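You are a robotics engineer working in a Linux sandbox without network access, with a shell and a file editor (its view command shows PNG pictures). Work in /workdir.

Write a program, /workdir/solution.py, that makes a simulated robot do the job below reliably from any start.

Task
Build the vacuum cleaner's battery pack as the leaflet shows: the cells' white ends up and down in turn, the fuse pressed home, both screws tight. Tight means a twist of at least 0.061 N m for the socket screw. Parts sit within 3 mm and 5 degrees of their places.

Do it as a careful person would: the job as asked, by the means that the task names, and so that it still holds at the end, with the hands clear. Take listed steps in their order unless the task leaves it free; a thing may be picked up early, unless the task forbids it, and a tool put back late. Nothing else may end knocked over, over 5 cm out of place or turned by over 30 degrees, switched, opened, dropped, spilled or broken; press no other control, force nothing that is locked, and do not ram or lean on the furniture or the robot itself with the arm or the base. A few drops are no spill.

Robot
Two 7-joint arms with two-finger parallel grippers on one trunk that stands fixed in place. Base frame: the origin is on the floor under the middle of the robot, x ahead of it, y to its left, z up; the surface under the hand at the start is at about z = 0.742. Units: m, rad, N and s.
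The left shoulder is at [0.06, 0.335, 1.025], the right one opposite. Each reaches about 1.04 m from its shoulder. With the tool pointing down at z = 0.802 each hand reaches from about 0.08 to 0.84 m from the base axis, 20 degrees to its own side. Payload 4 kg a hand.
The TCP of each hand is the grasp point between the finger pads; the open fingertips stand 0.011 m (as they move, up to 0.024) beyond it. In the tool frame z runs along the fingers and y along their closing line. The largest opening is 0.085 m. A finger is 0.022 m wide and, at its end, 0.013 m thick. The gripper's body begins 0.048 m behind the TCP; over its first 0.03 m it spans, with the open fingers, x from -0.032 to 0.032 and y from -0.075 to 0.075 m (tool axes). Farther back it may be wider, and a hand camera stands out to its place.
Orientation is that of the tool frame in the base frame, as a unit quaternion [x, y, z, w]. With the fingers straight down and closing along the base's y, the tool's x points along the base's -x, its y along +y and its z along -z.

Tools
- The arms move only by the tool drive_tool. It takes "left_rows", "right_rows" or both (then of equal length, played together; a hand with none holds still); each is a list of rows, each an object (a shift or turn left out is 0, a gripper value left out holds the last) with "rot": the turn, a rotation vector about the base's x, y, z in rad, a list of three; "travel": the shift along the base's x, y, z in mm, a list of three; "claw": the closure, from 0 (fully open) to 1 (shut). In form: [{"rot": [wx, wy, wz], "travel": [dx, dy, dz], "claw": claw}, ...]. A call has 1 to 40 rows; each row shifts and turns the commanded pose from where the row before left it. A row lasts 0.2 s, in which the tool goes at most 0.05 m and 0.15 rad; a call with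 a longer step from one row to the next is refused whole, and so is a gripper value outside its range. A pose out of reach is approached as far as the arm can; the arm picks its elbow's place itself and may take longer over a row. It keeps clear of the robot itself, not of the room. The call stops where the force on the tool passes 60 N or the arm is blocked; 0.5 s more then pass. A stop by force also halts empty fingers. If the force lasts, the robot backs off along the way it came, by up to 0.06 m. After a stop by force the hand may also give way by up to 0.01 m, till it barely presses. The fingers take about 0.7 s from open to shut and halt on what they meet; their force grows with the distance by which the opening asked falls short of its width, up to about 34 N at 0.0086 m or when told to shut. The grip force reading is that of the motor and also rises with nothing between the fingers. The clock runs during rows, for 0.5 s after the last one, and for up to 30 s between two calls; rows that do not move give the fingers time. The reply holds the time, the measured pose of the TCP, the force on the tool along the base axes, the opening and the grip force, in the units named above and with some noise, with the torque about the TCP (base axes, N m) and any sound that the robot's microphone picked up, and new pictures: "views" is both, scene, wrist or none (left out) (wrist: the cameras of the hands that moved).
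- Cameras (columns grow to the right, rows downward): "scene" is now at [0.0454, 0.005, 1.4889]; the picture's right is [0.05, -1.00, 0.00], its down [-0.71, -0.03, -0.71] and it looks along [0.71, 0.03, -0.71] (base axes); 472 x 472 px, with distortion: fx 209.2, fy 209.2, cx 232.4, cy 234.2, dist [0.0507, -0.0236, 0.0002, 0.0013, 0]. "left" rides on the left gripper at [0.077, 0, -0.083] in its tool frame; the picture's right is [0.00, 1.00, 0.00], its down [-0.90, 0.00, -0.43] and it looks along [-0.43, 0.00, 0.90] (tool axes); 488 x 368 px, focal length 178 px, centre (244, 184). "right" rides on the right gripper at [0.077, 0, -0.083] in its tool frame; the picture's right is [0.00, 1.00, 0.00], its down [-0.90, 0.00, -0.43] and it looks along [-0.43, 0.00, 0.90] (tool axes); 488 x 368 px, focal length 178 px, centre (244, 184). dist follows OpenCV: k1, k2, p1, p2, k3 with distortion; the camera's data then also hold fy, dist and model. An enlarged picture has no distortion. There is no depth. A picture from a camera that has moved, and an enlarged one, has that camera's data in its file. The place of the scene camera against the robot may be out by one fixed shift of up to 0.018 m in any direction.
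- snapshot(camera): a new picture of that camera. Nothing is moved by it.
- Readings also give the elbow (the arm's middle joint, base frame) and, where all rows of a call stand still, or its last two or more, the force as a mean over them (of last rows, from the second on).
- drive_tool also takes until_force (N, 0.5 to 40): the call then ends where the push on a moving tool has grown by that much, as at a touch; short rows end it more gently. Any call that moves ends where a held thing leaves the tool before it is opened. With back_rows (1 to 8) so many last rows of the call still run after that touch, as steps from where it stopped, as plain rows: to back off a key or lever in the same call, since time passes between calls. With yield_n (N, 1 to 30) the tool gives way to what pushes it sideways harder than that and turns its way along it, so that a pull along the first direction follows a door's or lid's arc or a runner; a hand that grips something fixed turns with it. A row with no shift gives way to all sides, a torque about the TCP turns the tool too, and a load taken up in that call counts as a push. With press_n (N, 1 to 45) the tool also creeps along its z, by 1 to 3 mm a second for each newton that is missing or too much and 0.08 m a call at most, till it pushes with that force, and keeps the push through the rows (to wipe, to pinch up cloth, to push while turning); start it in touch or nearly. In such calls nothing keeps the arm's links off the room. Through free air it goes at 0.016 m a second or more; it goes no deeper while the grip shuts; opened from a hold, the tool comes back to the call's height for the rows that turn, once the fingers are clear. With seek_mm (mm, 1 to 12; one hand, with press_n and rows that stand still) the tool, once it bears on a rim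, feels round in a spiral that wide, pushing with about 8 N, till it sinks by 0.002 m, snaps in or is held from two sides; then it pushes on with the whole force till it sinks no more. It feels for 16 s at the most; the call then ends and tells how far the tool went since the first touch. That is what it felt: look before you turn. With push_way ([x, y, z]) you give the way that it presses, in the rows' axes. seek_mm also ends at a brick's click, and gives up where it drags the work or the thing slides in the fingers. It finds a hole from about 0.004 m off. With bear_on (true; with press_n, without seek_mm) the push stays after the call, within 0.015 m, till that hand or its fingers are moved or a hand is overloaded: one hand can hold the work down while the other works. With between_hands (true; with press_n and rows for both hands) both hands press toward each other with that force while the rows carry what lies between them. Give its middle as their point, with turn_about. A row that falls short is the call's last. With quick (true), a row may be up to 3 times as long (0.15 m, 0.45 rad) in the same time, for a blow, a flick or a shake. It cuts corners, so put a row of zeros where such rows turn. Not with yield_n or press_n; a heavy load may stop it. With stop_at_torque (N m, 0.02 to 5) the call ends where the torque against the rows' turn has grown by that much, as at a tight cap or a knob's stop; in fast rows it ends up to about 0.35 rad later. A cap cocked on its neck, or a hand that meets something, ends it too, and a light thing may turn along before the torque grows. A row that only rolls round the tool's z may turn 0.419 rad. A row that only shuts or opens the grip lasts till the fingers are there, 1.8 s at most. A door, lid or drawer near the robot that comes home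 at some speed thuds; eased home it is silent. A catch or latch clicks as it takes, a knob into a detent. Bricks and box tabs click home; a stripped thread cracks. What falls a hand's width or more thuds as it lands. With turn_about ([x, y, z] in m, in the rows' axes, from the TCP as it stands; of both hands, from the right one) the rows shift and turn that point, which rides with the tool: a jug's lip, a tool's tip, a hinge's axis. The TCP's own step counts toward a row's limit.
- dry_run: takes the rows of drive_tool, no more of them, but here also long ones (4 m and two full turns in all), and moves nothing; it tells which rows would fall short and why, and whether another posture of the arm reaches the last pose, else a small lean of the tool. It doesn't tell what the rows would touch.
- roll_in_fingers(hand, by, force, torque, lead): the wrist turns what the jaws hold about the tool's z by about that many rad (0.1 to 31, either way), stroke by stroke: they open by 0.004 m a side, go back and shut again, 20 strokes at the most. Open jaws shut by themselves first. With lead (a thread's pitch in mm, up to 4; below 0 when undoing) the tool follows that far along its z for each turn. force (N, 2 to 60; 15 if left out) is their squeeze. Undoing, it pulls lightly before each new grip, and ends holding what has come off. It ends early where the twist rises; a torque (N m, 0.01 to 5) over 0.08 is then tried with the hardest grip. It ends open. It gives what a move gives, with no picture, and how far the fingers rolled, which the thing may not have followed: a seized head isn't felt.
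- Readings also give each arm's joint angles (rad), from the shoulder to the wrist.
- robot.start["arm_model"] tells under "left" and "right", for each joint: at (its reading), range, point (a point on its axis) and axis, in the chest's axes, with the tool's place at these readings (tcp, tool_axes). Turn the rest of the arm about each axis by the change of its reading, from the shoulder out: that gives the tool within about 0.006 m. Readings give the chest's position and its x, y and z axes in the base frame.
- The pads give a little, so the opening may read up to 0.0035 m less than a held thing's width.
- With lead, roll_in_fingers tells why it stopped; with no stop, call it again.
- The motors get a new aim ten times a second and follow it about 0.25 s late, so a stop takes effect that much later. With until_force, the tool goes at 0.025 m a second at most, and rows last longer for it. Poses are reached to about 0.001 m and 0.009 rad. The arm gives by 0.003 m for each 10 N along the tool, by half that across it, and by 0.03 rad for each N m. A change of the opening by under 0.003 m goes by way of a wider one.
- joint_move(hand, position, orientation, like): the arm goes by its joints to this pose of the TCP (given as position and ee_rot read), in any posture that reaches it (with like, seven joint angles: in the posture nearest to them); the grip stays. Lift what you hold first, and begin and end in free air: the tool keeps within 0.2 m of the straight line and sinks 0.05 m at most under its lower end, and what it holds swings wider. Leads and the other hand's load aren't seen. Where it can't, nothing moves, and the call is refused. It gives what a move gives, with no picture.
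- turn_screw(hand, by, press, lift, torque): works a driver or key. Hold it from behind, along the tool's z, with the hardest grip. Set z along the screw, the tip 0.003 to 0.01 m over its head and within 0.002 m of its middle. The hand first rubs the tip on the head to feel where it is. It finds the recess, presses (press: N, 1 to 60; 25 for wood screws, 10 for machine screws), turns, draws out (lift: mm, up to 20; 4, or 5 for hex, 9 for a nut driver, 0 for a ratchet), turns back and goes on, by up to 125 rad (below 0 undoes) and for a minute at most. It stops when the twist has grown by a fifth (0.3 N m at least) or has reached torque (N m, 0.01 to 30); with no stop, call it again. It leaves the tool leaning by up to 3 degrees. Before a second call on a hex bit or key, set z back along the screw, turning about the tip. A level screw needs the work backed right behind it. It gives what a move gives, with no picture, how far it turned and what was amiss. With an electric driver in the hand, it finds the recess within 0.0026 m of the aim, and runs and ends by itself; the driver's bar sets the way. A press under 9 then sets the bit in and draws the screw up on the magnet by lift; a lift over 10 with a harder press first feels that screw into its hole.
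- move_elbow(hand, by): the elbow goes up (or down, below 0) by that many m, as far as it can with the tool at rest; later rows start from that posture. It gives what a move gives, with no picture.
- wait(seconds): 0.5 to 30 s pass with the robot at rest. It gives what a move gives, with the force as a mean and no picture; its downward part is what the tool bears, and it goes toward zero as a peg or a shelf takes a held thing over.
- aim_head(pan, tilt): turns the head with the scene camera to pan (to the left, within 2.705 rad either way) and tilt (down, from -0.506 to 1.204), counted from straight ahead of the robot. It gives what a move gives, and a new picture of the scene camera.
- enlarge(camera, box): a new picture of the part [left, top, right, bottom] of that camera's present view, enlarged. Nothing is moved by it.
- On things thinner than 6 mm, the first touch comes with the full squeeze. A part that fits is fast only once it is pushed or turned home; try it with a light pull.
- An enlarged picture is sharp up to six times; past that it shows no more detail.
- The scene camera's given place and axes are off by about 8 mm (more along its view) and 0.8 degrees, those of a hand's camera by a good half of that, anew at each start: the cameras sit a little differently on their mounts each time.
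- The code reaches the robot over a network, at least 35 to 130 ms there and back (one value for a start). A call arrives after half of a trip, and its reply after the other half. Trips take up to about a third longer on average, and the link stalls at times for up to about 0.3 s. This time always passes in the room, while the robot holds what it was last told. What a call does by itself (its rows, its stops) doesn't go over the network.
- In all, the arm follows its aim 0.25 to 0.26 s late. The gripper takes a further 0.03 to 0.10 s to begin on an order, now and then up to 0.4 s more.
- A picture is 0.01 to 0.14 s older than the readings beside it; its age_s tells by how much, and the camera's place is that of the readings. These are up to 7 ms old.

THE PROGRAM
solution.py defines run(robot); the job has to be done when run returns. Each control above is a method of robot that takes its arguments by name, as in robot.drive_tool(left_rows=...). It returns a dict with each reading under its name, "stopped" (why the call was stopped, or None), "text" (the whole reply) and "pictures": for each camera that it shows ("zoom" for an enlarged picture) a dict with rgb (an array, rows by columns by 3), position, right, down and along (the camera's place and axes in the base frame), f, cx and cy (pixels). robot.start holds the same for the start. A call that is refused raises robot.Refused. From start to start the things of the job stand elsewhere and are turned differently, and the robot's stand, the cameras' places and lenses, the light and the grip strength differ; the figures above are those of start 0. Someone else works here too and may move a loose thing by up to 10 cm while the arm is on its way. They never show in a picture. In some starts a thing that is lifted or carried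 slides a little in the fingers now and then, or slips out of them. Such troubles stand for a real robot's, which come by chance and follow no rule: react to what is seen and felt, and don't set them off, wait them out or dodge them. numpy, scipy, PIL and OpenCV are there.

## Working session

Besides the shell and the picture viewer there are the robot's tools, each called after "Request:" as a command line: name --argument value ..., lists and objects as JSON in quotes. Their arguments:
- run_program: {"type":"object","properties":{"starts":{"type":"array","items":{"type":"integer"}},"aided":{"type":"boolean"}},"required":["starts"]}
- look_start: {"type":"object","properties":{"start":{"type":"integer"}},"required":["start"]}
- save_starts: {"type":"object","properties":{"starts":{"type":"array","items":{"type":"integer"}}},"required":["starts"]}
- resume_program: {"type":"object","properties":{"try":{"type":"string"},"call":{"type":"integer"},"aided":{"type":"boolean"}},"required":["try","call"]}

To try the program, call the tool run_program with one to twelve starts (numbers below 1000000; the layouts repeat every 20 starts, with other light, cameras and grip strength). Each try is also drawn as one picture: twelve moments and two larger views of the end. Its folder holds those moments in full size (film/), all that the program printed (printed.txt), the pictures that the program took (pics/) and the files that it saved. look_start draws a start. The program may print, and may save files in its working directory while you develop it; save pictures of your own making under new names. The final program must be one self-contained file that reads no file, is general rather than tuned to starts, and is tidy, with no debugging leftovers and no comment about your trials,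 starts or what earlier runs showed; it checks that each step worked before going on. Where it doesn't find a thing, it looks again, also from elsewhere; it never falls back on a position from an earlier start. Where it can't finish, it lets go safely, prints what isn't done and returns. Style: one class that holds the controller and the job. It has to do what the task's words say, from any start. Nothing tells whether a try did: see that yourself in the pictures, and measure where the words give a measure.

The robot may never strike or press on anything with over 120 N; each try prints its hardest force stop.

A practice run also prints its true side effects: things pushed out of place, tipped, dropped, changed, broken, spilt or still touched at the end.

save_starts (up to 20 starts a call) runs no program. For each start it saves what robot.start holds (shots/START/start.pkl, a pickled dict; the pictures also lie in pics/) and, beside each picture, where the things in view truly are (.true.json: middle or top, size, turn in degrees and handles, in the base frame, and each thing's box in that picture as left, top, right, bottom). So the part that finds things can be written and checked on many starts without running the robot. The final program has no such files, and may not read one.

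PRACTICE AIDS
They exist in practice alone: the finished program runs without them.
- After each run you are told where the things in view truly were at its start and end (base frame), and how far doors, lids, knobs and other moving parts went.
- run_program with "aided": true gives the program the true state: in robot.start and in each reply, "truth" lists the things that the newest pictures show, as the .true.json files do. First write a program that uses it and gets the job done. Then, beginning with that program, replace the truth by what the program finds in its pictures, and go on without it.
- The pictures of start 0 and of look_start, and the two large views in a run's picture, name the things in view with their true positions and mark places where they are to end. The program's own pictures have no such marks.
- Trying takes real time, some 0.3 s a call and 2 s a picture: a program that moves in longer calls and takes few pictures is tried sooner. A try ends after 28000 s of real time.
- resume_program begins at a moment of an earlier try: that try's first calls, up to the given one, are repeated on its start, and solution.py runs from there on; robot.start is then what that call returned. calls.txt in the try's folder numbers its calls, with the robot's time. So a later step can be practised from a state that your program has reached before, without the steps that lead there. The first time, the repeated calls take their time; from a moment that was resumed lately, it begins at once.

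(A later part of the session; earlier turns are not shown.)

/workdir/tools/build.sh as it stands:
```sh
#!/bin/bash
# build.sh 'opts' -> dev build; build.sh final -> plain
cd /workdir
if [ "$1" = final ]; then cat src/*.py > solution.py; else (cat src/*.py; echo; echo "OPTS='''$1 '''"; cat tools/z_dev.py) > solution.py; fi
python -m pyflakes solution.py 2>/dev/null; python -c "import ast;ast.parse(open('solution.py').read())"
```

```bash
cd /workdir && cat src/e_plan.py src/f_handle.py
```

```text
    # ---- planning ----

    def chart_clutter(self, views):
        """Maps the fixtures on the mat as low things, and all that stands behind the mat as a steep slope."""
        mat = np.max([self.from_above(view, cv2.blur(view.paints['mat'], (3, 3)), self.area, 4) for view in views], axis=0)
        mat = cv2.morphologyEx(np.uint8(mat > 0.5), cv2.MORPH_OPEN, np.ones((3, 3)))
        loose = [body for name in self.loose() for body in placed(SHAPES[kind(name)], self.places[name])]
        mat |= cv2.dilate(np.uint8(self.heights(loose) > 0), np.ones((9, 9)))
        behind = np.maximum.accumulate(cv2.morphologyEx(mat, cv2.MORPH_OPEN, np.ones((11, 11)))[::-1])[::-1] == 0
        behind[:len(behind) * 3 // 5] = False
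        self.clutter = np.maximum(9.0 * (mat == 0), np.minimum(behind.cumsum(0) * MAP_PITCH * 2.5, 270))

    def loose(self):
        return [name for name in self.places if kind(name) in GRASPS and name not in self.fitted]

    def cells_of_map(self, points):
        cells = np.rint((points[:, :2] - self.area[0]) / MAP_PITCH).astype(np.int32)
        return cells.clip(0, np.rint((self.area[1] - self.area[0]) / MAP_PITCH).astype(np.int32) - 1)

    def heights(self, solids):
        heights = np.zeros(np.rint((self.area[1] - self.area[0]) / MAP_PITCH).astype(int), np.float32)
        for body in sorted(solids, key=lambda body: body.corners[:, 2].max()):
            cv2.fillConvexPoly(heights, cv2.convexHull(self.cells_of_map(body.corners)[:, ::-1].copy()), body.corners[:, 2].max())
        return heights

    def relief(self, *but):
        """Maps of the heights of everything but these things, each with a wider margin than the last."""
        heights = np.maximum(self.clutter, self.heights(self.surroundings(*but)))
        return np.array([cv2.dilate(heights, cv2.getStructuringElement(cv2.MORPH_ELLIPSE, (size, size))) for size in (1, 3, 5, 11)])

    def crowding(self, relief, points):
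        """A cost for points that are inside of something or close to it."""
        rows, columns = self.cells_of_map(points).T
        return (relief[:, rows, columns] - points[:, 2]).max(1).clip(0, 5) @ [30, 5, 1.2, 0.3]

    def options(self, name, poses, rise, relief, picking=False):
        """For each hand and grasp that can hold a part at one of the poses, the cheapest of these."""
        best = {}
        for pose, (index, grasp) in itertools.product(poses, enumerate(GRASPS[kind(name)])):
            tool = pose @ (grasp.entry if picking else grasp.pose)
            turning_a_screw = name == 'driver' and pose[2, 3] > 100
            strains = {hand: max(self.strain(hand, tool), self.strain(hand, shift(z=rise) @ tool)) for hand in HANDS}
            if tool[2, 2] > (-0.99 if turning_a_screw else -0.3) or min(strains.values()) == math.inf:
                continue
            shared = grasp.cost + 5 * (1 + tool[2, 2]) + self.crowding(relief, carry(tool, grasp.points))
            for hand, strain in strains.items():
                crossing = max(0, SIDE[hand] * (self.places['base'][1, 3] - tool[1, 3])) / 40
                cost = shared + strain + crossing - SIDE[hand] * tool[1, 0] / 2 + self.failures.get((name, hand, index), 0)
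                if cost < getattr(best.get((hand, index)), 'cost', math.inf):
                    best[hand, index] = SimpleNamespace(cost=cost, hand=hand, index=index, grasp=grasp, pose=pose,
                                                        twist=self.wrist_angles(hand, tool)[1])
        return list(best.values())

    def meeting(self, pick, put):
        """Where a part is passed from hand to hand, with the hands leaning alike to both sides, and the cost of that."""
        left, right = (option.grasp for option in sorted((pick, put), key=lambda option: option.hand))
        across = unit(right.pose[:3, 2] - left.pose[:3, 2])
        ahead = unit(np.cross(across, 0.01 * left.pose[:3, 0] - left.pose[:3, 2] - right.pose[:3, 2]))
        pose = shift()
        pose[:3, :3] = ahead, across, np.cross(ahead, across)
        middle = carry(pose, (left.pose[:3, 3] + right.pose[:3, 3]) / 2)
        lowest = min(carry(pose @ grasp.pose, grasp.points)[:, 2].min() for grasp in (left, right))
        pose = shift(*self.places['base'][:2, 3] + [75, 0] - middle[:2], 178 - lowest) @ pose
        cost = penalty(gap(left.solids, carry(inv(left.pose) @ right.pose, right.points)).min(), 8, 0.5)
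        for option in (pick, put):
            tool = pose @ option.grasp.pose
            cost += self.strain(option.hand, tool) + abs(self.wrist_angles(option.hand, tool)[1] - option.twist) / 2
        return pose, cost

    def plan(self, name, goals, rise, without=None):
        """The cheapest way to bring a part to one of the goals, with one hand or from one hand to the other."""
        relief = self.relief(name, without, *[other for other in self.loose() if kind(other) == kind(name) == 'cell'])
        if self.load:
            picks, covered = [self.load.option], -self.load.option.cost
        else:
            picks = self.options(name, [self.places[name]], 30, relief, picking=True)
            body = carry(self.places[name], cloud(SHAPES[kind(name)]))
            body[:, 2] = max(body[:, 2].max(), 9)
            covered = self.crowding(relief, body)
        best = SimpleNamespace(cost=math.inf)
        pairs = [(covered + pick.cost + put.cost + 25 * (pick.hand != put.hand), pick, put)
                 for pick, put in itertools.product(picks, self.options(name, goals, rise, relief))
                 if pick.hand != put.hand or pick.index == put.index]
        for cost, pick, put in sorted(pairs, key=lambda pair: pair[0])[:400]:
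            if cost < best.cost:
                meeting, extra = self.meeting(pick, put) if pick.hand != put.hand else (None, abs(pick.twist - put.twist) / 2)
                if cost + extra < best.cost:
                    best = SimpleNamespace(cost=cost + extra, pick=pick, put=put, meeting=meeting)
        return best

    def free_places(self, name):
        """Poses on the mat at which a part would be out of the way."""
        shape = kind(name)
        taken = np.uint8(self.clutter > 0) | cv2.dilate(np.uint8(self.heights(self.surroundings(name)) > 0), np.ones((31, 31)))
        room = cv2.distanceTransform(np.pad(1 - taken, 1), cv2.DIST_L2, 5)[1:-1, 1:-1]
        spots = np.mgrid[-80:231:15, -200:381:15].reshape(2, -1).T + self.places['base'][:2, 3]
        upright = (self.pose(self.load.hand) @ self.load.pose if self.load else self.places[name])[2, :3]
        rest = max(RESTING[shape], key=lambda pose: pose[2, :3] @ upright)
        found = []
        for way in ways(8):
            body = carry(way @ rest, cloud(SHAPES[shape]))[::7, :2]
            rooms = np.array([room[tuple(self.cells_of_map(body + spot).T)].min() for spot in spots])
            for _ in range(3):
                found.append((rooms.max(), shift(*spots[rooms.argmax()]) @ way @ rest))
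                rooms[norm(spots - spots[rooms.argmax()], axis=1) < 70] = 0
        return [pose for _, pose in sorted(found, key=lambda entry: -entry[0])[:12]]

    # ---- handling parts ----

    def grip(self, name, option):
        """Closes a hand on a part, which becomes the load."""
        hand, grasp = option.hand, option.grasp
        self.set_opening(hand, 0)
        if abs(self.opening(hand) - grasp.width) > 3.5:
            raise Setback(f'the {hand} hand closed on {self.opening(hand):.0f} mm, which is not the {name}')
        self.load = SimpleNamespace(name=name, hand=hand, grasp=grasp, option=option, pose=inv(grasp.pose))

    def let_go(self, hand, opening):
        """Opens a hand and draws it back from what it held."""
        self.set_opening(hand, opening)
        self.move(hand, self.within_reach(hand, self.pose(hand) @ shift(z=-50)), step=20)

    def hover_distance(self, name, grasp):
        """How far a hand has to draw back from a grasp for its fingertips to be clear of the part."""
        return 38 - carry(inv(grasp.pose), corners(SHAPES[kind(name)]))[:, 2].min()

    def pick(self, name, option):
        """Checks from close by that a part is where it is expected, and takes it."""
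        hand, grasp = option.hand, option.grasp
        self.stand_by(OTHER[hand], self.places[name][:2, 3])
        hover = self.within_reach(hand, self.places[name] @ grasp.entry @ shift(z=-self.hover_distance(name, grasp)))
        self.travel(hand, self.within_reach(hand, shift(z=max(0, 115 - hover[2, 3])) @ hover), opening=grasp.opening)
        if hover[2, 3] < 115 and self.feel(hand, hover, force=12):
            raise Setback(f'something is in the way to the {name}')
        views = self.look([hand], carry(self.places[name], corners(SHAPES[kind(name)])))
        pose, quality = self.fit(kind(name), self.places[name], views, self.surroundings(name), LEVEL)
        if quality < GOOD_FIT:
            raise Setback(f'the {name} is not where it was')
        self.places[name] = pose
        hover = pose @ grasp.entry @ shift(z=12 - self.hover_distance(name, grasp))
        self.move(hand, hover, step=15)
        self.settle(hand, hover)
        self.feel(hand, pose @ grasp.entry)
        if norm(step_between(self.pose(hand), pose @ grasp.entry)[0]) > 4:
            raise Setback(f'the fingers do not get around the {name}')
        self.settle(hand, pose @ grasp.entry, 0.6)
        self.grip(name, option)
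        del self.places[name]
        self.move(hand, self.within_reach(hand, shift(z=45) @ self.pose(hand)), step=12)

    def measure_hold(self):
        """Sees with both cameras how the part lies in the fingers."""
        load = self.load
        if abs(self.opening(load.hand) - load.grasp.width) > 3.5:
            raise Setback(f'the {load.name} is no longer held as it was')
        shape, tool = kind(load.name), self.pose(load.hand)
        body = carry(tool @ load.pose, corners(SHAPES[shape]))
        views = self.look(HANDS, np.vstack([body, body - [0, 0, 12]]))
        tool, others = views[HANDS.index(load.hand)].tool, self.surroundings()
        pivot = tool @ shift(z=tip_length(load.grasp.width) - 5)
        pose, quality = None, 0.0
        for slide in (0, 8, -8, 18):
            if quality < 0.7:
                result = self.fit(shape, pivot @ shift(z=slide) @ inv(pivot) @ tool @ load.pose, views, others, IN_FINGERS, pivot, 6)
                pose, quality = max((pose, quality), result, key=lambda entry: entry[1])
        if quality > 0.4:
            load.pose = inv(tool) @ pose

    def hand_over(self, meeting, option):
        """Passes the part to the other hand, which takes it with another grasp."""
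        load, taker, grasp = self.load, option.hand, option.grasp
        self.stand_by(taker)
        self.travel(load.hand, meeting @ load.grasp.pose)
        self.travel(taker, self.within_reach(taker, meeting @ grasp.pose @ shift(z=-120)), opening=grasp.opening)
        hover = shift(z=-self.hover_distance(load.name, grasp) - 25)
        self.move(taker, meeting @ grasp.pose @ hover, step=25)
        self.measure_hold()
        goal = self.pose(load.hand) @ load.pose @ grasp.pose
        self.move(taker, goal @ hover @ shift(z=33), step=15)
        self.settle(taker, goal @ hover @ shift(z=33), 0.7)
        if self.feel(taker, goal):
            raise Setback(f'the {taker} hand does not get around the {load.name}')
        self.settle(taker, goal, 0.6)
        self.grip(load.name, option)
        self.let_go(load.hand, load.grasp.opening + 10)

    def fetch(self, name, goals, rise=30, tidy=2):
        """Gets a part into a hand that can take it to one of the goals, and gives that goal."""
        plan = self.plan(name, goals, rise)
        if tidy and not self.load and plan.cost > 50:
            costs = {other: self.plan(name, goals, rise, other).cost + 25 for other in BULKY if other in self.loose() and other != name}
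            if name != 'driver':
                costs[name] = self.plan(name, self.free_places(name), 30).cost + 62
            if costs and min(costs.values()) < plan.cost:
                self.set_aside(min(costs, key=costs.get))
                return self.fetch(name, goals, rise, tidy - 1)
        if plan.cost > 200:
            raise Setback(f'there is no way to handle the {name}')
        self.tried = name, plan.pick.hand, plan.pick.index
        if not self.load:
            self.pick(name, plan.pick)
        if plan.meeting is not None:
            self.hand_over(plan.meeting, plan.put)
        return plan.put.pose

    def bring_over(self, goal, height):
        """Measures the hold beside the goal, and brings the part over the goal with its lowest point at a height."""
        load = self.load
        self.stand_by(OTHER[load.hand], *[goal[:2, 3]] * int(abs(goal[1, 3] - self.places['base'][1, 3]) > 100))
        over = shift(z=height - carry(goal, corners(SHAPES[kind(load.name)]))[:, 2].min()) @ goal
        self.travel(load.hand, self.within_reach(load.hand, shift(-STAGE) @ over @ inv(load.pose)))
        self.measure_hold()
        self.move(load.hand, self.within_reach(load.hand, over @ inv(load.pose)), step=30)

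    def height_over(self, goal):
        """How far the part in the hand is above a goal."""
        return (self.pose(self.load.hand) @ self.load.pose)[2, 3] - goal[2, 3]

    def insert(self, goal):
        """Lowers the part into its seat and lets go of it there. Where it catches, it is tried a little to the side."""
        load = self.load
        entry, force, seek = FITTING[kind(load.name)][:3]
        for nudge in NUDGES:
            if not any(nudge):
                self.bring_over(goal, 120)
            tool = goal @ shift(*nudge) @ inv(load.pose)
            if not self.feel(load.hand, shift(z=entry + 3) @ tool):
                self.settle(load.hand, shift(z=entry + 3) @ tool)
                if entry < 20 or not self.feel(load.hand, shift(z=6) @ tool, force):
                    self.feel(load.hand, shift(z=-3) @ tool, force, step=2)
                if seek and entry - 4 < self.height_over(goal) < entry + 3:
                    self.send('drive_tool', **{load.hand + '_rows': [{}]}, press_n=force + 1, seek_mm=seek, push_way=[0, 0, -1])
                    if self.height_over(goal) > 5:
                        self.feel(load.hand, shift(z=-3 - self.height_over(goal)) @ self.pose(load.hand), force)
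            if self.height_over(goal) < 2.5:
                self.release(goal)
                return
            self.move(load.hand, shift(z=max(3, entry + 3 - self.height_over(goal))) @ self.pose(load.hand), step=10)
        raise Setback(f'the {load.name} does not go into its place')

    def release(self, pose):
        load, self.load = self.load, None
        self.places[load.name] = pose
        self.let_go(load.hand, load.grasp.opening)

    def set_aside(self, name):
        """Lays a part down on a free spot of the mat."""
        goal = self.fetch(name, self.free_places(name), tidy=0)
        hand = self.load.hand
        self.stand_by(OTHER[hand], goal[:2, 3])
        self.travel(hand, self.within_reach(hand, shift(z=35) @ goal @ inv(self.load.pose)))
        self.feel(hand, shift(z=-12) @ goal @ inv(self.load.pose), force=5, step=3)
        self.release(goal)

    def press(self, hand, point, force):
        """Presses on a point with shut fingers; gives how far above it they were held up."""
        spot = shift(*point + [0, 0, tip_length(0)]) @ turn(z=self.lean_and_yaw(self.pose(hand))[1]) @ DOWN
        spot = self.within_reach(hand, spot)
        self.move(hand, shift(z=spot[2, 3] + 22 - self.pose(hand)[2, 3]) @ shift(*spot[:2, 3] - self.pose(hand)[:2, 3]) @ self.pose(hand),
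                  shift(z=22) @ spot, step=20)
        self.set_opening(hand, 0)
        touched = self.feel(hand, shift(z=-6 - force / 3) @ spot, force, step=3)
        height = self.pose(hand)[2, 3] - spot[2, 3]
        self.move(hand, shift(z=25) @ spot, step=20)
        return height if touched else -math.inf
```

```bash
cd /workdir && cat src/g_job.py tools/z_dev.py tools/dev.py tools/mock.py tools/mont.py
```

```text
    # ---- the job ----

    def seat(self, name):
        """The pose that a part has in the finished pack."""
        shape = kind(name)
        if shape == 'cell':
            number = int(name[-1])
            upright = shift(z=2) if number % 2 else shift(z=67) @ turn(x=PI)
            return self.places['lower carrier'] @ shift(POCKETS[number - 1]) @ upright
        if shape == 'upper carrier':
            strays = [carry(self.places[cell], [0, 0, 32.5]) - carry(self.seat(cell), [0, 0, 32.5]) for cell in CELLS]
            return shift(*np.mean(strays, axis=0)[:2]) @ self.places['lower carrier'] @ shift(z=60.4)
        if shape == 'screw':
            return self.places['hood'] @ shift(POSTS[SCREWS.index(name)], 0, 81)
        below, place = {'lower carrier': ('base', shift(z=4)), 'board': ('upper carrier', shift(z=10.3)),
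                        'fuse': ('board', shift(FUSE_SLOT, 0, 2)), 'hood': ('base', shift(z=10))}[shape]
        return self.places[below] @ place

    def fit_part(self, name):
        """Puts a part into the pack and checks by touch and by sight that it sits there."""
        shape, seat = kind(name), self.seat(name)
        entry, _, _, point, force = FITTING[shape]
        goal = self.fetch(name, [seat @ way for way in ways(PLACINGS.get(shape, 1))], max(entry + 5, 30))
        hand = self.load.hand
        self.insert(goal)
        self.places[name] = shift(z=-3 * (shape == 'screw')) @ seat
        if point:
            height = self.press(hand, carry(seat, point), force)
            self.note('press', name, height)
            if abs(height) > 2.2:
                raise Setback(f'the {name} does not sit at its height')
        if shape != 'lower carrier':
            self.check_pack(hand, [cell for cell in CELLS if cell in self.fitted and shape == 'cell'] + [name])
        self.fitted.add(name)

    def check_pack(self, hand, names):
        """Looks at parts in the pack from beside it, and notes their exact places."""
        body = np.vstack([carry(self.places[name], corners(SHAPES[kind(name)])) for name in names])
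        spot = shift(*body.mean(0)[:2] - [STAGE, 0], body[:, 2].max() + 85) @ turn(z=self.lean_and_yaw(self.pose(hand))[1]) @ DOWN
        self.move(hand, self.within_reach(hand, shift(z=spot[2, 3] - self.pose(hand)[2, 3]) @ self.pose(hand)),
                  self.within_reach(hand, spot), opening=60)
        views = self.look(HANDS, body)
        for name in names:
            pose, quality = self.fit(kind(name), self.places[name], views, self.surroundings(name), IN_PACK, span=3)
            if quality > 0.4:
                self.places[name] = pose

    def tighten(self, name):
        """Turns a screw in with the screwdriver till the twist rises."""
        head = self.places[name][:2, 3]
        for _ in range(8):
            goal = self.fetch('driver', [shift(*head, 113) @ way for way in ways(8)], 3)
            load = self.load
            self.bring_over(goal, 125)
            tool = shift(*goal[:3, 3]) @ turn(z=self.lean_and_yaw(self.pose(load.hand))[1]) @ DOWN @ shift(*-load.pose[:3, 3])
            self.move(load.hand, tool, step=8)
            self.settle(load.hand, tool)
            reply = self.send('turn_screw', hand=load.hand, by=125, press=10, lift=5, torque=0.12)
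            depth = -self.height_over(goal)
            self.note('turn', depth, reply['stopped'], reply['text'][-300:])
            self.move(load.hand, shift(z=depth + 15) @ self.pose(load.hand), step=10)
            if 'twist has grown' in (reply['stopped'] or ''):
                return
        raise Setback(f'{name} does not get tight')

    def return_driver(self):
        self.insert(self.fetch('driver', [self.driver_home], 45))

    def recover(self, name):
        """Frees the hands after a setback and finds the part again."""
        self.failures[self.tried] = self.failures.get(self.tried, 0) + 4
        load = self.load
        if load and abs(self.opening(load.hand) - load.grasp.width) > 3.5:
            self.places[load.name] = shift(*self.pose(load.hand)[:2, 3]) @ RESTING[kind(load.name)][0]
            self.load = load = None
        for hand in HANDS:
            if not load or load.hand != hand:
                self.let_go(hand, min(FULL_OPENING, self.opening(hand) + 8 * (self.readings[hand + '_finger_force'] > 8)))
        if load:
            self.move(load.hand, self.within_reach(load.hand, self.raised(load.hand, self.pose(load.hand))), step=20)
            if load.name == 'driver':
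                return self.return_driver()
            self.set_aside(load.name)
            name = load.name
        self.locate(name)

    def attempt(self, step, name, part):
        for count in range(5):
            try:
                if count:
                    self.recover(part)
                return step(name)
            except (Setback, self.robot.Refused) as trouble:
                print(f'{name}: {trouble}')
        raise Setback(f'gave up on the {name}')

    def run(self):
        self.survey()
        self.driver_home = self.places['driver']
        for name in ['lower carrier', *CELLS, 'upper carrier', 'board', 'fuse', 'hood', *SCREWS]:
            self.attempt(self.fit_part, name, name)
        for name in SCREWS:
            self.attempt(self.tighten, name, 'driver')
        self.return_driver()
        for hand in HANDS:
            self.stand_by(hand)

    def note(self, *things):
        pass


def run(robot):
    BatteryPackJob(robot).run()


# ======== development only ========
import pickle, time, sys, traceback
np.set_printoptions(precision=1, suppress=True, linewidth=200)
TRUE_NAMES={'lower carrier':'lower cell carrier','upper carrier':'upper cell carrier','board':'protection board','hood':'pack hood','base':'pack base','fuse':'pack fuse','screw':'socket screw','driver':'hex screwdriver','cell':'pack cell'}
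class Done(BaseException): pass
class Dev(BatteryPackJob):
    def __init__(s, robot):
        super().__init__(robot); s.n=0; s.f=open('log.txt','w'); s.pics=[]; s.fits=[]; s.truth=[]; s.t0=time.time(); s.opts={}; exec(OPTS,s.opts)
    def note(s,*a):
        print(f'[{s.n} t={s.readings["time_s"]:.0f} r={time.time()-s.t0:.0f}]',*[round(float(x),2) if isinstance(x,float) else x for x in a],file=s.f,flush=True)
    def send(s,control,**kw):
        s.n+=1
        try: r=super().send(control,**kw)
        except Exception as e: s.note('  EXC',control,sys._getframe(1).f_code.co_name,e); raise
        if 'truth' in r and control=='enlarge':
            t=r['truth']; s.truth+=t['things'] if isinstance(t,dict) else t
        if control=='wait': s.truth=[]
        lines=[l for l in r['text'].split('\n') if not any(l.startswith(k+':') for k in s.readings) and l.strip() and not l.startswith(('chest','head','truth','left_','right_'))]
        if control!='enlarge' and (lines or r['stopped']) and 'as much as was asked' not in (r['stopped'] or '') or 'heard' in r['text'] or 'sound' in r['text']: s.note('  TEXT',control,r['stopped'],' | '.join(lines)[:400])
        return r
    def develop(s,hand,picture):
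        v=super().develop(hand,picture); v.id=len(s.pics)
        s.pics.append(dict(hand=hand,picture=dict(picture,rgb=cv2.imencode('.png',picture['rgb'])[1]),readings={k:x for k,x in s.readings.items() if k not in('pictures','text','truth','arm_model')},errors={h:list(e) for h,e in s.reading_errors.items()}))
        return v
    def versus(s,shape,pose):
        c=carry(pose,corners(SHAPES[shape])); m=(c.min(0)+c.max(0))/2
        T=[x for x in s.truth if x['name']==TRUE_NAMES.get(shape)]
        if not T: return ''
        x=min(T,key=lambda x:norm(np.array(x['centre'])*1000-s.origin-m)); l=corners(SHAPES[shape]); m=carry(pose,(l.min(0)+l.max(0))/2)
        return f"err {m-(np.array(x['centre'])*1000-s.origin)} foot {c[:,2].min()-x['foot_top_z'][0]*1000+742:.1f} tilt {np.degrees(np.arccos(min(1,abs(pose[2,2])))):.1f}/{x['tilt']}"
    def fit(s,shape,pose,views,others,slack,pivot=None,span=8.0):
        P,q=super().fit(shape,pose,views,others,slack,pivot,span); who=sys._getframe(1).f_code.co_name
        if who!='find':
            ref=pivot if pivot is not None else shift(*carry(pose,SHAPES[shape][0].corners.mean(0))); D=inv(ref)@P@inv(pose)@ref
            s.note('  fit',len(s.fits),who,shape,f'q={q:.2f}','d',D[:3,3],np.degrees(Rotation.from_matrix(D[:3,:3]).as_rotvec()),s.versus(shape,P))
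            s.fits.append(dict(who=who,shape=shape,pose=pose,views=[v.id for v in views],places=dict(s.places),slack=slack,pivot=pivot,span=span,result=P,q=q,truth=list(s.truth),mounts=dict(s.mounts)))
        return P,q
    def find(s,name,views,area,*a):
        r=super().find(name,views,area,*a); s.note('  find',name,[round(float(q),2) for _,q in r[:4]],r[0][0][:3,3],s.versus(kind(name),r[0][0]) if len(views)==2 else ''); return r
    def plan(s,name,*a,**k):
        p=super().plan(name,*a,**k)
        s.note('  plan',name,p.cost,*([p.pick.hand,p.pick.index,p.put.hand,p.put.index] if p.cost<1e9 else []),a[2:]); return p
    def feel(s,hand,goal,force=8,step=5):
        r=super().feel(hand,goal,force,step); d=step_between(goal,s.pose(hand))[0]
        if r or step<4: s.note('  feel',sys._getframe(1).f_code.co_name,r,d,s.readings[hand+'_contact_force'])
        return r
    def grip(s,name,option):
        try: super().grip(name,option)
        finally: s.note('  grip',name,option.hand,s.opening(option.hand),s.readings[option.hand+'_contact_force'])
    def height_over(s,goal):
        h=super().height_over(goal)
        if h!=getattr(s,'lasth',0): s.note('  over',h)
        s.lasth=h; return h
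    def set_aside(s,name): s.note('ASIDE',name); return super().set_aside(name)
    def recover(s,name): s.note('RECOVER',name); return super().recover(name)
    def attempt(s,step,name,part):
        if name in s.opts.get('skip',[]) or step.__name__ in s.opts.get('skip',[]): return
        s.note('STEP',step.__name__,name); r=super().attempt(step,name,part); s.save()
        if (step.__name__,name)==s.opts.get('last'): raise Done
        return r
    def save(s): pickle.dump(dict(pics=s.pics,fits=s.fits,hues=s.hues,places=s.places,clutter=getattr(s,'clutter',None)),open('log.pkl','wb'))
def run(robot):
    j=Dev(robot)
    try: j.run()
    except Done: pass
    except Exception: traceback.print_exc(); traceback.print_exc(file=j.f)
    j.note('END'); j.save(); print('calls',j.n,'pictures',len(j.pics),'sim',j.readings['time_s'],'real',round(time.time()-j.t0))
"""Offline harness: the job's vision on logged pictures."""
import os; os.environ["OMP_NUM_THREADS"]=os.environ["OPENBLAS_NUM_THREADS"]="1"
import pickle,sys,glob,time,numpy as np,cv2
sys.path.insert(0,'/workdir/tools')
from mont import mont
np.set_printoptions(precision=2,suppress=True,linewidth=200)
src=''.join(open(f).read() for f in sorted(glob.glob('/workdir/src/*.py')))
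open('/workdir/tmp/built.py','w').write(src)
exec(compile(src,'/workdir/tmp/built.py','exec'))
TRUTH=pickle.load(open('/workdir/tmp/truth.pkl','rb'))
NAMES={'lower carrier':'lower cell carrier','upper carrier':'upper cell carrier','board':'protection board','hood':'pack hood','base':'pack base','fuse':'pack fuse','screw':'socket screw','driver':'hex screwdriver','cell':'pack cell'}
def load(n,upto=None,tags=None):
    L=pickle.load(open(f'/workdir/data/{n}.pkl','rb'))
    j=BatteryPackJob(SimpleNamespace(start=L[0][2])); V={}
    V['start']=[j.develop(h,L[0][2]['pictures'][h]) for h in HANDS]
    for v,h in zip(V['start'],HANDS): v.rgb=L[0][2]['pictures'][h]['rgb']
    for t,h,r in L[1:upto]:
        if tags and t not in tags: continue
        j.readings=r; v=j.develop(h,r['pictures']['zoom']); v.rgb=r['pictures']['zoom']['rgb']; V.setdefault(t,[]).append(v)
    return j,V,L
def true(n,name,k=0):
    t=TRUTH[n]['things'][NAMES[name]][k]; c=np.array(t['centre'])*1000-[0,0,742]; return c,np.radians(t['yaw']),t
def true_base(n):
    c=true(n,'base')[0]; return shift(c[0],c[1]-7,0)@turn(z=-PI/2)
PCOL=dict(mat=(90,120,160),dark=(0,0,0),light=(255,255,255),green=(0,170,0),blue=(0,0,255),tan=(200,150,100),yellow=(255,255,0),red=(255,0,0),orange=(255,128,0))
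def painted(v):
    o=sum(v.paints[p][...,None]*np.array(c,np.float32) for p,c in PCOL.items())+(1-sum(v.paints[p] for p in PCOL))[...,None]*np.array([255,0,255])
    return o.clip(0,255).astype(np.uint8)
def mounted(n,upto=None,tags=None):
    j,V,L=load(n,upto,tags); j.mounts=dict(pickle.load(open('/workdir/tmp/mounts.pkl','rb'))[n]); j.places['base']=true_base(n); j.map_corner=true_base(n)[:2,3]+[-150,-470]; return j,V,L
def overlay(j,v,shape,pose,others=[],scale=2,crop=False,img=None):
    im=cv2.resize(v.rgb if img is None else img,None,fx=scale,fy=scale,interpolation=cv2.INTER_CUBIC)
    p,o,a,b=j.outline(v,placed(SHAPES[shape],pose),others+v.hands)
    if len(p):
        off,cl,_,px=j.edges(v,p,o,a,b,.8); uv=(j.project(v,p)+.5)*scale-.5
        for q,f,c,x in zip(uv,off,cl,px): cv2.circle(im,tuple(np.round(q*16).astype(int)),14,(0,255,0) if c>.5 and abs(f)<.4+.8*x else (255,0,255),-1,cv2.LINE_AA,4)
        if crop:
            c=(uv.min(0)+uv.max(0))/2; r=max(np.ptp(uv,axis=0)/[1.33,1])*.6+10; im=cv2.warpAffine(im,np.array([[184/r,0,244-c[0]*184/r],[0,184/r,184-c[1]*184/r]]),(488,368),flags=cv2.INTER_AREA)
    return im
def wire(j,v,solids,scale=1):
    im=cv2.resize(v.rgb,None,fx=scale,fy=scale)
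    for b in solids:
        for q in (j.project(v,b.points)+.5)*scale-.5:
            if abs(q).max()<3000: cv2.circle(im,tuple(np.round(q*16).astype(int)),10,(0,255,0),-1,cv2.LINE_AA,4)
    return im
FLAT=[10,10,.05,.001,.001,.3]
def true_pose(n,name,k=0):
    c,yaw,t=true(n,name,k)
    if name=='base': return true_base(n)
    if name=='fuse': return shift(c[0],c[1],2.5)@turn(z=yaw)@turn(x=PI/2)@shift(z=-9)
    if name=='cell': return shift(*c)@turn(z=yaw+PI/2)@turn(y=PI/2)@shift(z=-32.5)
    return shift(c[0],c[1],8 if name=='driver' else 0)@turn(z=yaw)
def world(n,tags=['survey']):
    j,V,L=mounted(n,tags=tags); j.places['jig']=j.places['base']; j.area=WORK_AREA+j.places['base'][:2,3]
    for sh in ['hood','board','upper carrier','lower carrier','fuse','driver']: j.places[sh]=true_pose(n,sh)
    j.places['stand']=shift(z=-8)@j.places['driver']; j.places['driver']=j.places['driver']@turn(z=PI/8)
    for k in range(6): j.places[f'cell {k+1}']=true_pose(n,'cell',k)
    for k in range(2): j.places[f'screw {k+1}']=true_pose(n,'screw',k)
    return j,V,L
"""Kinematic stand-in for the robot: catches Python errors before a real try."""
import sys,pickle,numpy as np,os,copy
from scipy.spatial.transform import Rotation as Rot
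class Mock:
    class Refused(Exception): pass
    def __init__(s,n):
        s.start=pickle.load(open(f'/workdir/shots/{n}/start.pkl','rb')); s.start['truth']=__import__('json').load(open(f'/workdir/shots/{n}/pics/000_scene.true.json'))['things']; s.s={k:v for k,v in s.start.items() if k not in('pictures','arm_model')}
    def drive_tool(s,**kw):
        for h in('left','right'):
            rows=kw.get(h+'_rows')
            if rows is None: continue
            assert 1<=len(rows)<=40
            for r in rows:
                assert np.linalg.norm(r.get('travel',[0]*3))<=50.01 and np.linalg.norm(r.get('rot',[0]*3))<=.42
                s.s[h+'_position']=list(np.array(s.s[h+'_position'])+np.array(r.get('travel',[0]*3))/1000)
                s.s[h+'_ee_rot']=list((Rot.from_rotvec(r.get('rot',[0]*3))*Rot.from_quat(s.s[h+'_ee_rot'])).as_quat())
                s.s[h+'_joint angles']=list(s.s[h+'_joint angles'][:6])+[s.s[h+'_joint angles'][6]-(1 if h=='left' else -1)*r.get('rot',[0]*3)[2]]
                if 'claw' in r: s.s[h+'_width']=.0852*(1-r['claw'])
        return dict(s.s,pictures={})
    def __getattr__(s,name):
        if name in('snapshot','enlarge'): return lambda **k: dict(stopped=None,text='',pictures={'zoom':s.start['pictures'][k['camera']]})
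        return lambda **k: dict(s.s,pictures={})
if __name__=='__main__':
    os.chdir('/workdir/tmp'); g={}; exec(compile(open('/workdir/solution.py').read(),'solution.py','exec'),g); g['run'](Mock(int(sys.argv[1]))); print('mock ok')
import sys, numpy as np
from PIL import Image, ImageDraw
def mont(files,out,cols=3,scale=1.0,labels=None):
    ims=[Image.open(f).convert('RGB') if isinstance(f,str) else Image.fromarray(f) for f in files]
    ims=[i.resize((int(i.width*scale),int(i.height*scale)),Image.LANCZOS) for i in ims]
    w=max(i.width for i in ims);h=max(i.height for i in ims)
    rows=(len(ims)+cols-1)//cols
    M=Image.new('RGB',(w*cols,h*rows))
    for k,i in enumerate(ims):
        M.paste(i,((k%cols)*w,(k//cols)*h))
        l=labels[k] if labels else (files[k].split('/')[-1] if isinstance(files[k],str) else str(k))
        ImageDraw.Draw(M).text(((k%cols)*w+3,(k//cols)*h+3),l,fill=(255,255,0))
    M.save(out)
if __name__=='__main__':
    mont(sys.argv[4:],sys.argv[1],int(sys.argv[2]),float(sys.argv[3]))
```

```bash
cd /workdir && (git init -q 2>/dev/null; echo -e "runs\ndata\nshots\ntmp\nstart*\n__pycache__" > .gitignore; git add -A >/dev/null 2>&1; git commit -qm draft 2>&1 | tail -1); tools/build.sh "last=('fit_part','cell 3')"; ls; ls runs | tail -5
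```

```text
bash: line 40: git: command not found
data
exp
pics
runs
shots
solution.py
src
start0
tmp
tools
017_start17
017_start18
017_start19
017_start4
017_start6
```

Request:
run_program --starts '[8]' --aided true

```text
start 8: the program ran to its end; ended at 546 s after 313 calls; force stops 0; side effects: none; picture: runs/018_start8/film.png
truly, at the start (base frame, m): lower cell carrier middle [0.393, 0.296, 0.748], turned -91.0 degrees; pack cell middle [0.478, -0.152, 0.755], turned -90.0 degrees; pack cell middle [0.478, -0.185, 0.755], turned -90.0 degrees; pack cell middle [0.478, -0.218, 0.755], turned -90.0 degrees; pack cell middle [0.478, -0.251, 0.755], turned -90.0 degrees; pack cell middle [0.479, -0.284, 0.755], turned -90.0 degrees; pack cell middle [0.479, -0.317, 0.755], turned -90.0 degrees; upper cell carrier middle [0.402, 0.028, 0.75], turned -116.0 degrees; protection board middle [0.501, 0.288, 0.747], turned 96.0 degrees; pack hood middle [0.643, 0.309, 0.787], turned -81.0 degrees; pack fuse middle [0.676, 0.189, 0.744], turned 62.0 degrees; socket screw middle [0.392, -0.083, 0.752], turned 54.0 degrees; socket screw middle [0.432, -0.076, 0.752], turned 46.0 degrees; board rest middle [0.55, 0.295, 0.748], turned -90.0 degrees; pack base middle [0.495, 0.062, 0.79], turned -90.0 degrees; fuse block middle [0.615, 0.095, 0.747], turned -90.0 degrees
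truly, at the end (base frame, m): lower cell carrier middle [0.496, 0.054, 0.752], turned -90.0 degrees; pack cell middle [0.478, -0.152, 0.755], turned -90.0 degrees; pack cell middle [0.478, -0.185, 0.755], turned -90.0 degrees; pack cell middle [0.478, -0.218, 0.755], turned -90.0 degrees; pack cell middle [0.478, -0.251, 0.755], turned -90.0 degrees; pack cell middle [0.479, -0.284, 0.755], turned -90.0 degrees; pack cell middle [0.479, -0.317, 0.755], turned -90.0 degrees; upper cell carrier middle [0.402, 0.028, 0.75], turned -116.0 degrees; protection board middle [0.501, 0.288, 0.747], turned 96.0 degrees; pack hood middle [0.643, 0.309, 0.787], turned -81.0 degrees; pack fuse middle [0.676, 0.189, 0.744], turned 62.0 degrees; socket screw middle [0.392, -0.083, 0.752], turned 54.0 degrees; socket screw middle [0.432, -0.076, 0.752], turned 46.0 degrees; hex screwdriver middle [0.682, -0.105, 0.823], turned -77.0 degrees; screw block middle [0.605, -0.095, 0.748], turned -90.0 degrees; screwdriver stand middle [0.683, -0.106, 0.765], turned -77.0 degrees
lower carrier: stopped in row 11 (left hand): the held thing left the tool; the commanded pose is now the measured one
lower carrier: the lower carrier does not sit at its height
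lower carrier: the lower carrier is nowhere to be seen
lower carrier: the lower carrier is nowhere to be seen
lower carrier: the lower carrier is nowhere to be seen
Traceback (most recent call last):
  File "solution.py", line 1233, in run
    try: j.run()
         ~~~~~^^
  File "solution.py", line 1153, in run
    self.attempt(self.fit_part, name, name)
    ~~~~~~~~~~~~^^^^^^^^^^^^^^^^^^^^^^^^^^^
  File "solution.py", line 1227, in attempt
    s.note('STEP',step.__name__,name); r=super().attempt(step,name,part); s.save()
                                         ~~~~~~~~~~~~~~~^^^^^^^^^^^^^^^^
  File "solution.py", line 1147, in attempt
    raise Setback(f'gave up on the {name}')
RuntimeError: gave up on the lower carrier
calls 313 pictures 106 sim 546.2 real 758
```

```bash
cd /workdir && head -90 runs/018_start8/log.txt | cut -c1-260
```

```text
[20 t=30 r=56]   fit 0 find_base jig q=0.82 d [ 1.4 -1.5  0. ] [ 0.  0. -1.] 
[20 t=30 r=58]   fit 1 <genexpr> base q=0.33 d [ 0.6 -0.3  0. ] [-0.1 -0.1 -0. ] 
[20 t=30 r=59]   fit 2 <genexpr> base q=0.67 d [ 0.5 -0.4  0.1] [-0.2 -0.1 -0.1] 
[20 t=30 r=60]   find stand [0.9, 0.17, 0.15, 0.11] [ 682.4 -106.7    0. ] 
[20 t=30 r=63]   find hood [0.99, 0.31, 0.29, 0.12] [643.1 308.9   0. ] 
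[27 t=60 r=94]   find hood [0.96, 0.96, 0.97, 0.97] [643.  308.7   0. ] err [ 0.  -0.3 -0.5] foot -0.0 tilt 0.0/0
[27 t=60 r=107]   find board [0.67, 0.35, 0.32, 0.29] [501.7 287.7  -0. ] 
[33 t=80 r=130]   find board [0.91, 0.91, 0.91, 0.91] [501.6 287.4  -0. ] err [ 0.6 -0.6 -0.2] foot -0.0 tilt 0.0/0
[33 t=80 r=135]   find upper carrier [0.81, 0.45, 0.38, 0.29] [402.   27.7  -0. ] 
[33 t=80 r=138]   find lower carrier [0.98, 0.36, 0.36, 0.17] [393.4 295.9  -0. ] 
[33 t=80 r=141]   find cell 1 [0.71, 0.68, 0.68, 0.67] [ 446.2 -218.    13. ] 
[33 t=80 r=144]   find cell 3 [0.68, 0.68, 0.67, 0.59] [ 446.1 -283.8   13. ] 
[33 t=80 r=147]   find cell 5 [0.7, 0.68, 0.67, 0.59] [ 446.2 -185.    13. ] 
[33 t=80 r=151]   find cell 2 [0.68, 0.67, 0.59, 0.3] [ 445.9 -317.1   13. ] 
[33 t=80 r=154]   find cell 4 [0.67, 0.59, 0.58, 0.32] [ 446.2 -251.    13. ] 
[33 t=80 r=159]   find cell 6 [0.59, 0.58, 0.58, 0.33] [ 446.1 -151.9   13. ] 
[33 t=80 r=161]   find fuse [0.35, 0.35, 0.22, 0.21] [ 499.9 -242.6    2.5] 
[33 t=80 r=162]   find screw 1 [0.82, 0.78, 0.53, 0.44] [392.5 -83.9  -0. ] 
[33 t=80 r=164]   find screw 2 [0.78, 0.53, 0.44, 0.2] [432.5 -76.4  -0. ] 
[33 t=80 r=164] STEP fit_part lower carrier
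[33 t=80 r=164]   plan lower carrier 1.14 left 1 left 1 ()
[37 t=118 r=198]   fit 3 pick lower carrier q=0.95 d [ 0.2  0.1 -0. ] [ 0.  0. -0.] err [0.6 0.1 0.5] foot -0.0 tilt 0.0/0
[42 t=122 r=203]   grip lower carrier left 24.9 [0.0, -0.5, 0.3]
[44 t=127 r=209]   EXC drive_tool drive stopped in row 11 (left hand): the held thing left the tool; the commanded pose is now the measured one
[44 t=127 r=209] RECOVER lower carrier
[54 t=139 r=224]   find lower carrier [0.97, 0.97, 0.6, 0.49] [420.2 161.6  -0. ] err [ 0.2 -0.4  0.5] foot -0.0 tilt 0.0/0
[54 t=139 r=224]   plan lower carrier 3.09 left 11 left 11 ()
[58 t=150 r=236]   fit 4 pick lower carrier q=0.95 d [-0.1  0.  -0. ] [-0.  -0.  -0.1] err [ 0.  -0.4  0.5] foot -0.0 tilt 0.0/0
[66 t=158 r=244]   grip lower carrier left 24.8 [0.9, 0.0, 0.6]
[72 t=164 r=255]   fit 5 measure_hold lower carrier q=0.97 d [-0.6  0.2 -0.3] [ 0.1 -0.2 -0.3] err [0.4 0.3 0.2] foot -0.1 tilt 0.7/1
[76 t=173 r=268]   feel insert True [ 1.2 -0.9  4.8] [0.1, -0.3, -0.1]
[76 t=173 r=268]   over 1.98
[81 t=180 r=277]   feel press True [ 0.   1.1 12.1] [0.1, -0.2, -0.1]
[82 t=181 r=279] press lower carrier 2.81
[82 t=181 r=279] RECOVER lower carrier
[92 t=193 r=294]   find lower carrier [0.46, 0.45, 0.49, 0.36] [343.4  -7.4  -0. ] err [-152.6  -61.4   -3.5] foot -4.0 tilt 0.0/0
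[108 t=215 r=327]   find lower carrier [0.14, 0.12] [ 606.9 -119.4    0. ] 
[115 t=234 r=348]   find lower carrier [0.44, 0.43, 0.32, 0.32] [ 608.2 -129.     3.5] err [ 109.9 -183.1   -0.4] foot -6.1 tilt 20.5/0
[121 t=241 r=358]   find lower carrier [0.41, 0.26, 0.32, 0.15] [609.3 -62.5   3.4] err [ 110.7 -116.3   -0.6] foot -7.1 tilt 23.8/0
[137 t=264 r=392]   find lower carrier [0.29, 0.25, 0.25, 0.14] [ 608.1 -128.8    0. ] 
[144 t=279 r=408]   find lower carrier [0.4, 0.33, 0.38, 0.3] [607.5 -62.4   1. ] err [ 109.7 -115.7   -2.8] foot -14.2 tilt 17.5/0
[150 t=287 r=420]   find lower carrier [0.4, 0.42, 0.29, 0.35] [608.8 -62.7   1.7] err [ 109.9 -116.2   -2.4] foot -12.1 tilt 26.0/0
[157 t=301 r=438]   find lower carrier [0.35, 0.26, 0.12, 0.12] [618.9 140.4   2.6] err [121.2  86.5  -1.2] foot -5.6 tilt 15.4/0
[157 t=301 r=438] RECOVER lower carrier
[167 t=312 r=453]   find lower carrier [0.51, 0.5, 0.46, 0.43] [343.3  38.1   0. ] err [-152.7  -15.9   -3.5] foot -4.0 tilt 0.0/0
[183 t=335 r=488]   find lower carrier [0.14, 0.12] [ 603.9 -112.4    0. ] 
[190 t=354 r=509]   find lower carrier [0.47, 0.3, 0.31, 0.36] [608.4 -62.5   2.6] err [ 109.5 -116.1   -1.6] foot -11.7 tilt 26.6/0
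[196 t=361 r=519]   find lower carrier [0.42, 0.41, 0.3, 0.22] [608.6 -62.7   2.3] err [ 109.7 -116.2   -1.9] foot -12.2 tilt 26.4/0
[212 t=383 r=554]   find lower carrier [0.3, 0.29, 0.24, 0.14] [ 608.3 -128.7    0. ] 
[219 t=398 r=569]   find lower carrier [0.46, 0.42, 0.33, 0.45] [ 609.9 -128.7    4.3] err [ 111.3 -182.8    0.3] foot -4.7 tilt 23.1/0
[225 t=408 r=582]   find lower carrier [0.35, 0.32, 0.34, 0.23] [619.4 140.6   2.8] err [121.7  86.7  -1. ] foot -4.5 tilt 14.7/0
[232 t=420 r=597]   find lower carrier [0.39, 0.39, 0.29, 0.29] [610.  -62.2   4. ] err [ 110.6 -115.9   -0.5] foot -10.0 tilt 32.1/0
[232 t=420 r=597] RECOVER lower carrier
[243 t=438 r=617]   find lower carrier [0.5, 0.51, 0.48, 0.48] [343.3  -8.6   0. ] err [-152.7  -62.6   -3.5] foot -4.0 tilt 0.0/0
[259 t=461 r=651]   find lower carrier [0.16, 0.13, 0.16] [607.2 -76.4   0. ] 
[266 t=480 r=670]   find lower carrier [0.42, 0.26, 0.15, 0.12] [ 609.6 -128.9    7.2] err [ 111.1 -182.6    3.2] foot -5.0 tilt 23.0/0
[272 t=487 r=680]   find lower carrier [0.46, 0.39, 0.28, 0.31] [608.2 -62.6   1.9] err [ 109.8 -116.2   -2.1] foot -11.1 tilt 22.0/0
[278 t=494 r=690]   find lower carrier [0.47, 0.34, 0.25, 0.23] [ 608.3 -128.8    4.6] err [ 109.2 -183.     0.3] foot -7.8 tilt 28.0/0
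[294 t=517 r=722]   find lower carrier [0.28, 0.24, 0.14, 0.14] [ 608.2 -128.7    0. ] 
[301 t=532 r=738]   find lower carrier [0.45, 0.3, 0.29, 0.3] [607.4 -62.8   1.2] err [ 109.3 -116.4   -2.7] foot -12.2 tilt 19.4/0
[307 t=539 r=748]   find lower carrier [0.39, 0.37, 0.39, 0.28] [608.  -61.5   3.2] err [ 109.7 -115.5   -0.7] foot -5.5 tilt 20.3/0
[313 t=546 r=758]   find lower carrier [0.31, 0.24, 0.22, 0.19] [ 606.3 -128.3    0. ] err [ 110.3 -182.3   -3.5] foot -4.0 tilt 0.0/0
Traceback (most recent call last):
  File "solution.py", line 1233, in run
    try: j.run()
         ~~~~~^^
  File "solution.py", line 1153, in run
    self.attempt(self.fit_part, name, name)
    ~~~~~~~~~~~~^^^^^^^^^^^^^^^^^^^^^^^^^^^
  File "solution.py", line 1227, in attempt
    s.note('STEP',step.__name__,name); r=super().attempt(step,name,part); s.save()
                                         ~~~~~~~~~~~~~~~^^^^^^^^^^^^^^^^
  File "solution.py", line 1147, in attempt
    raise Setback(f'gave up on the {name}')
RuntimeError: gave up on the lower carrier
[313 t=546 r=758] END
```

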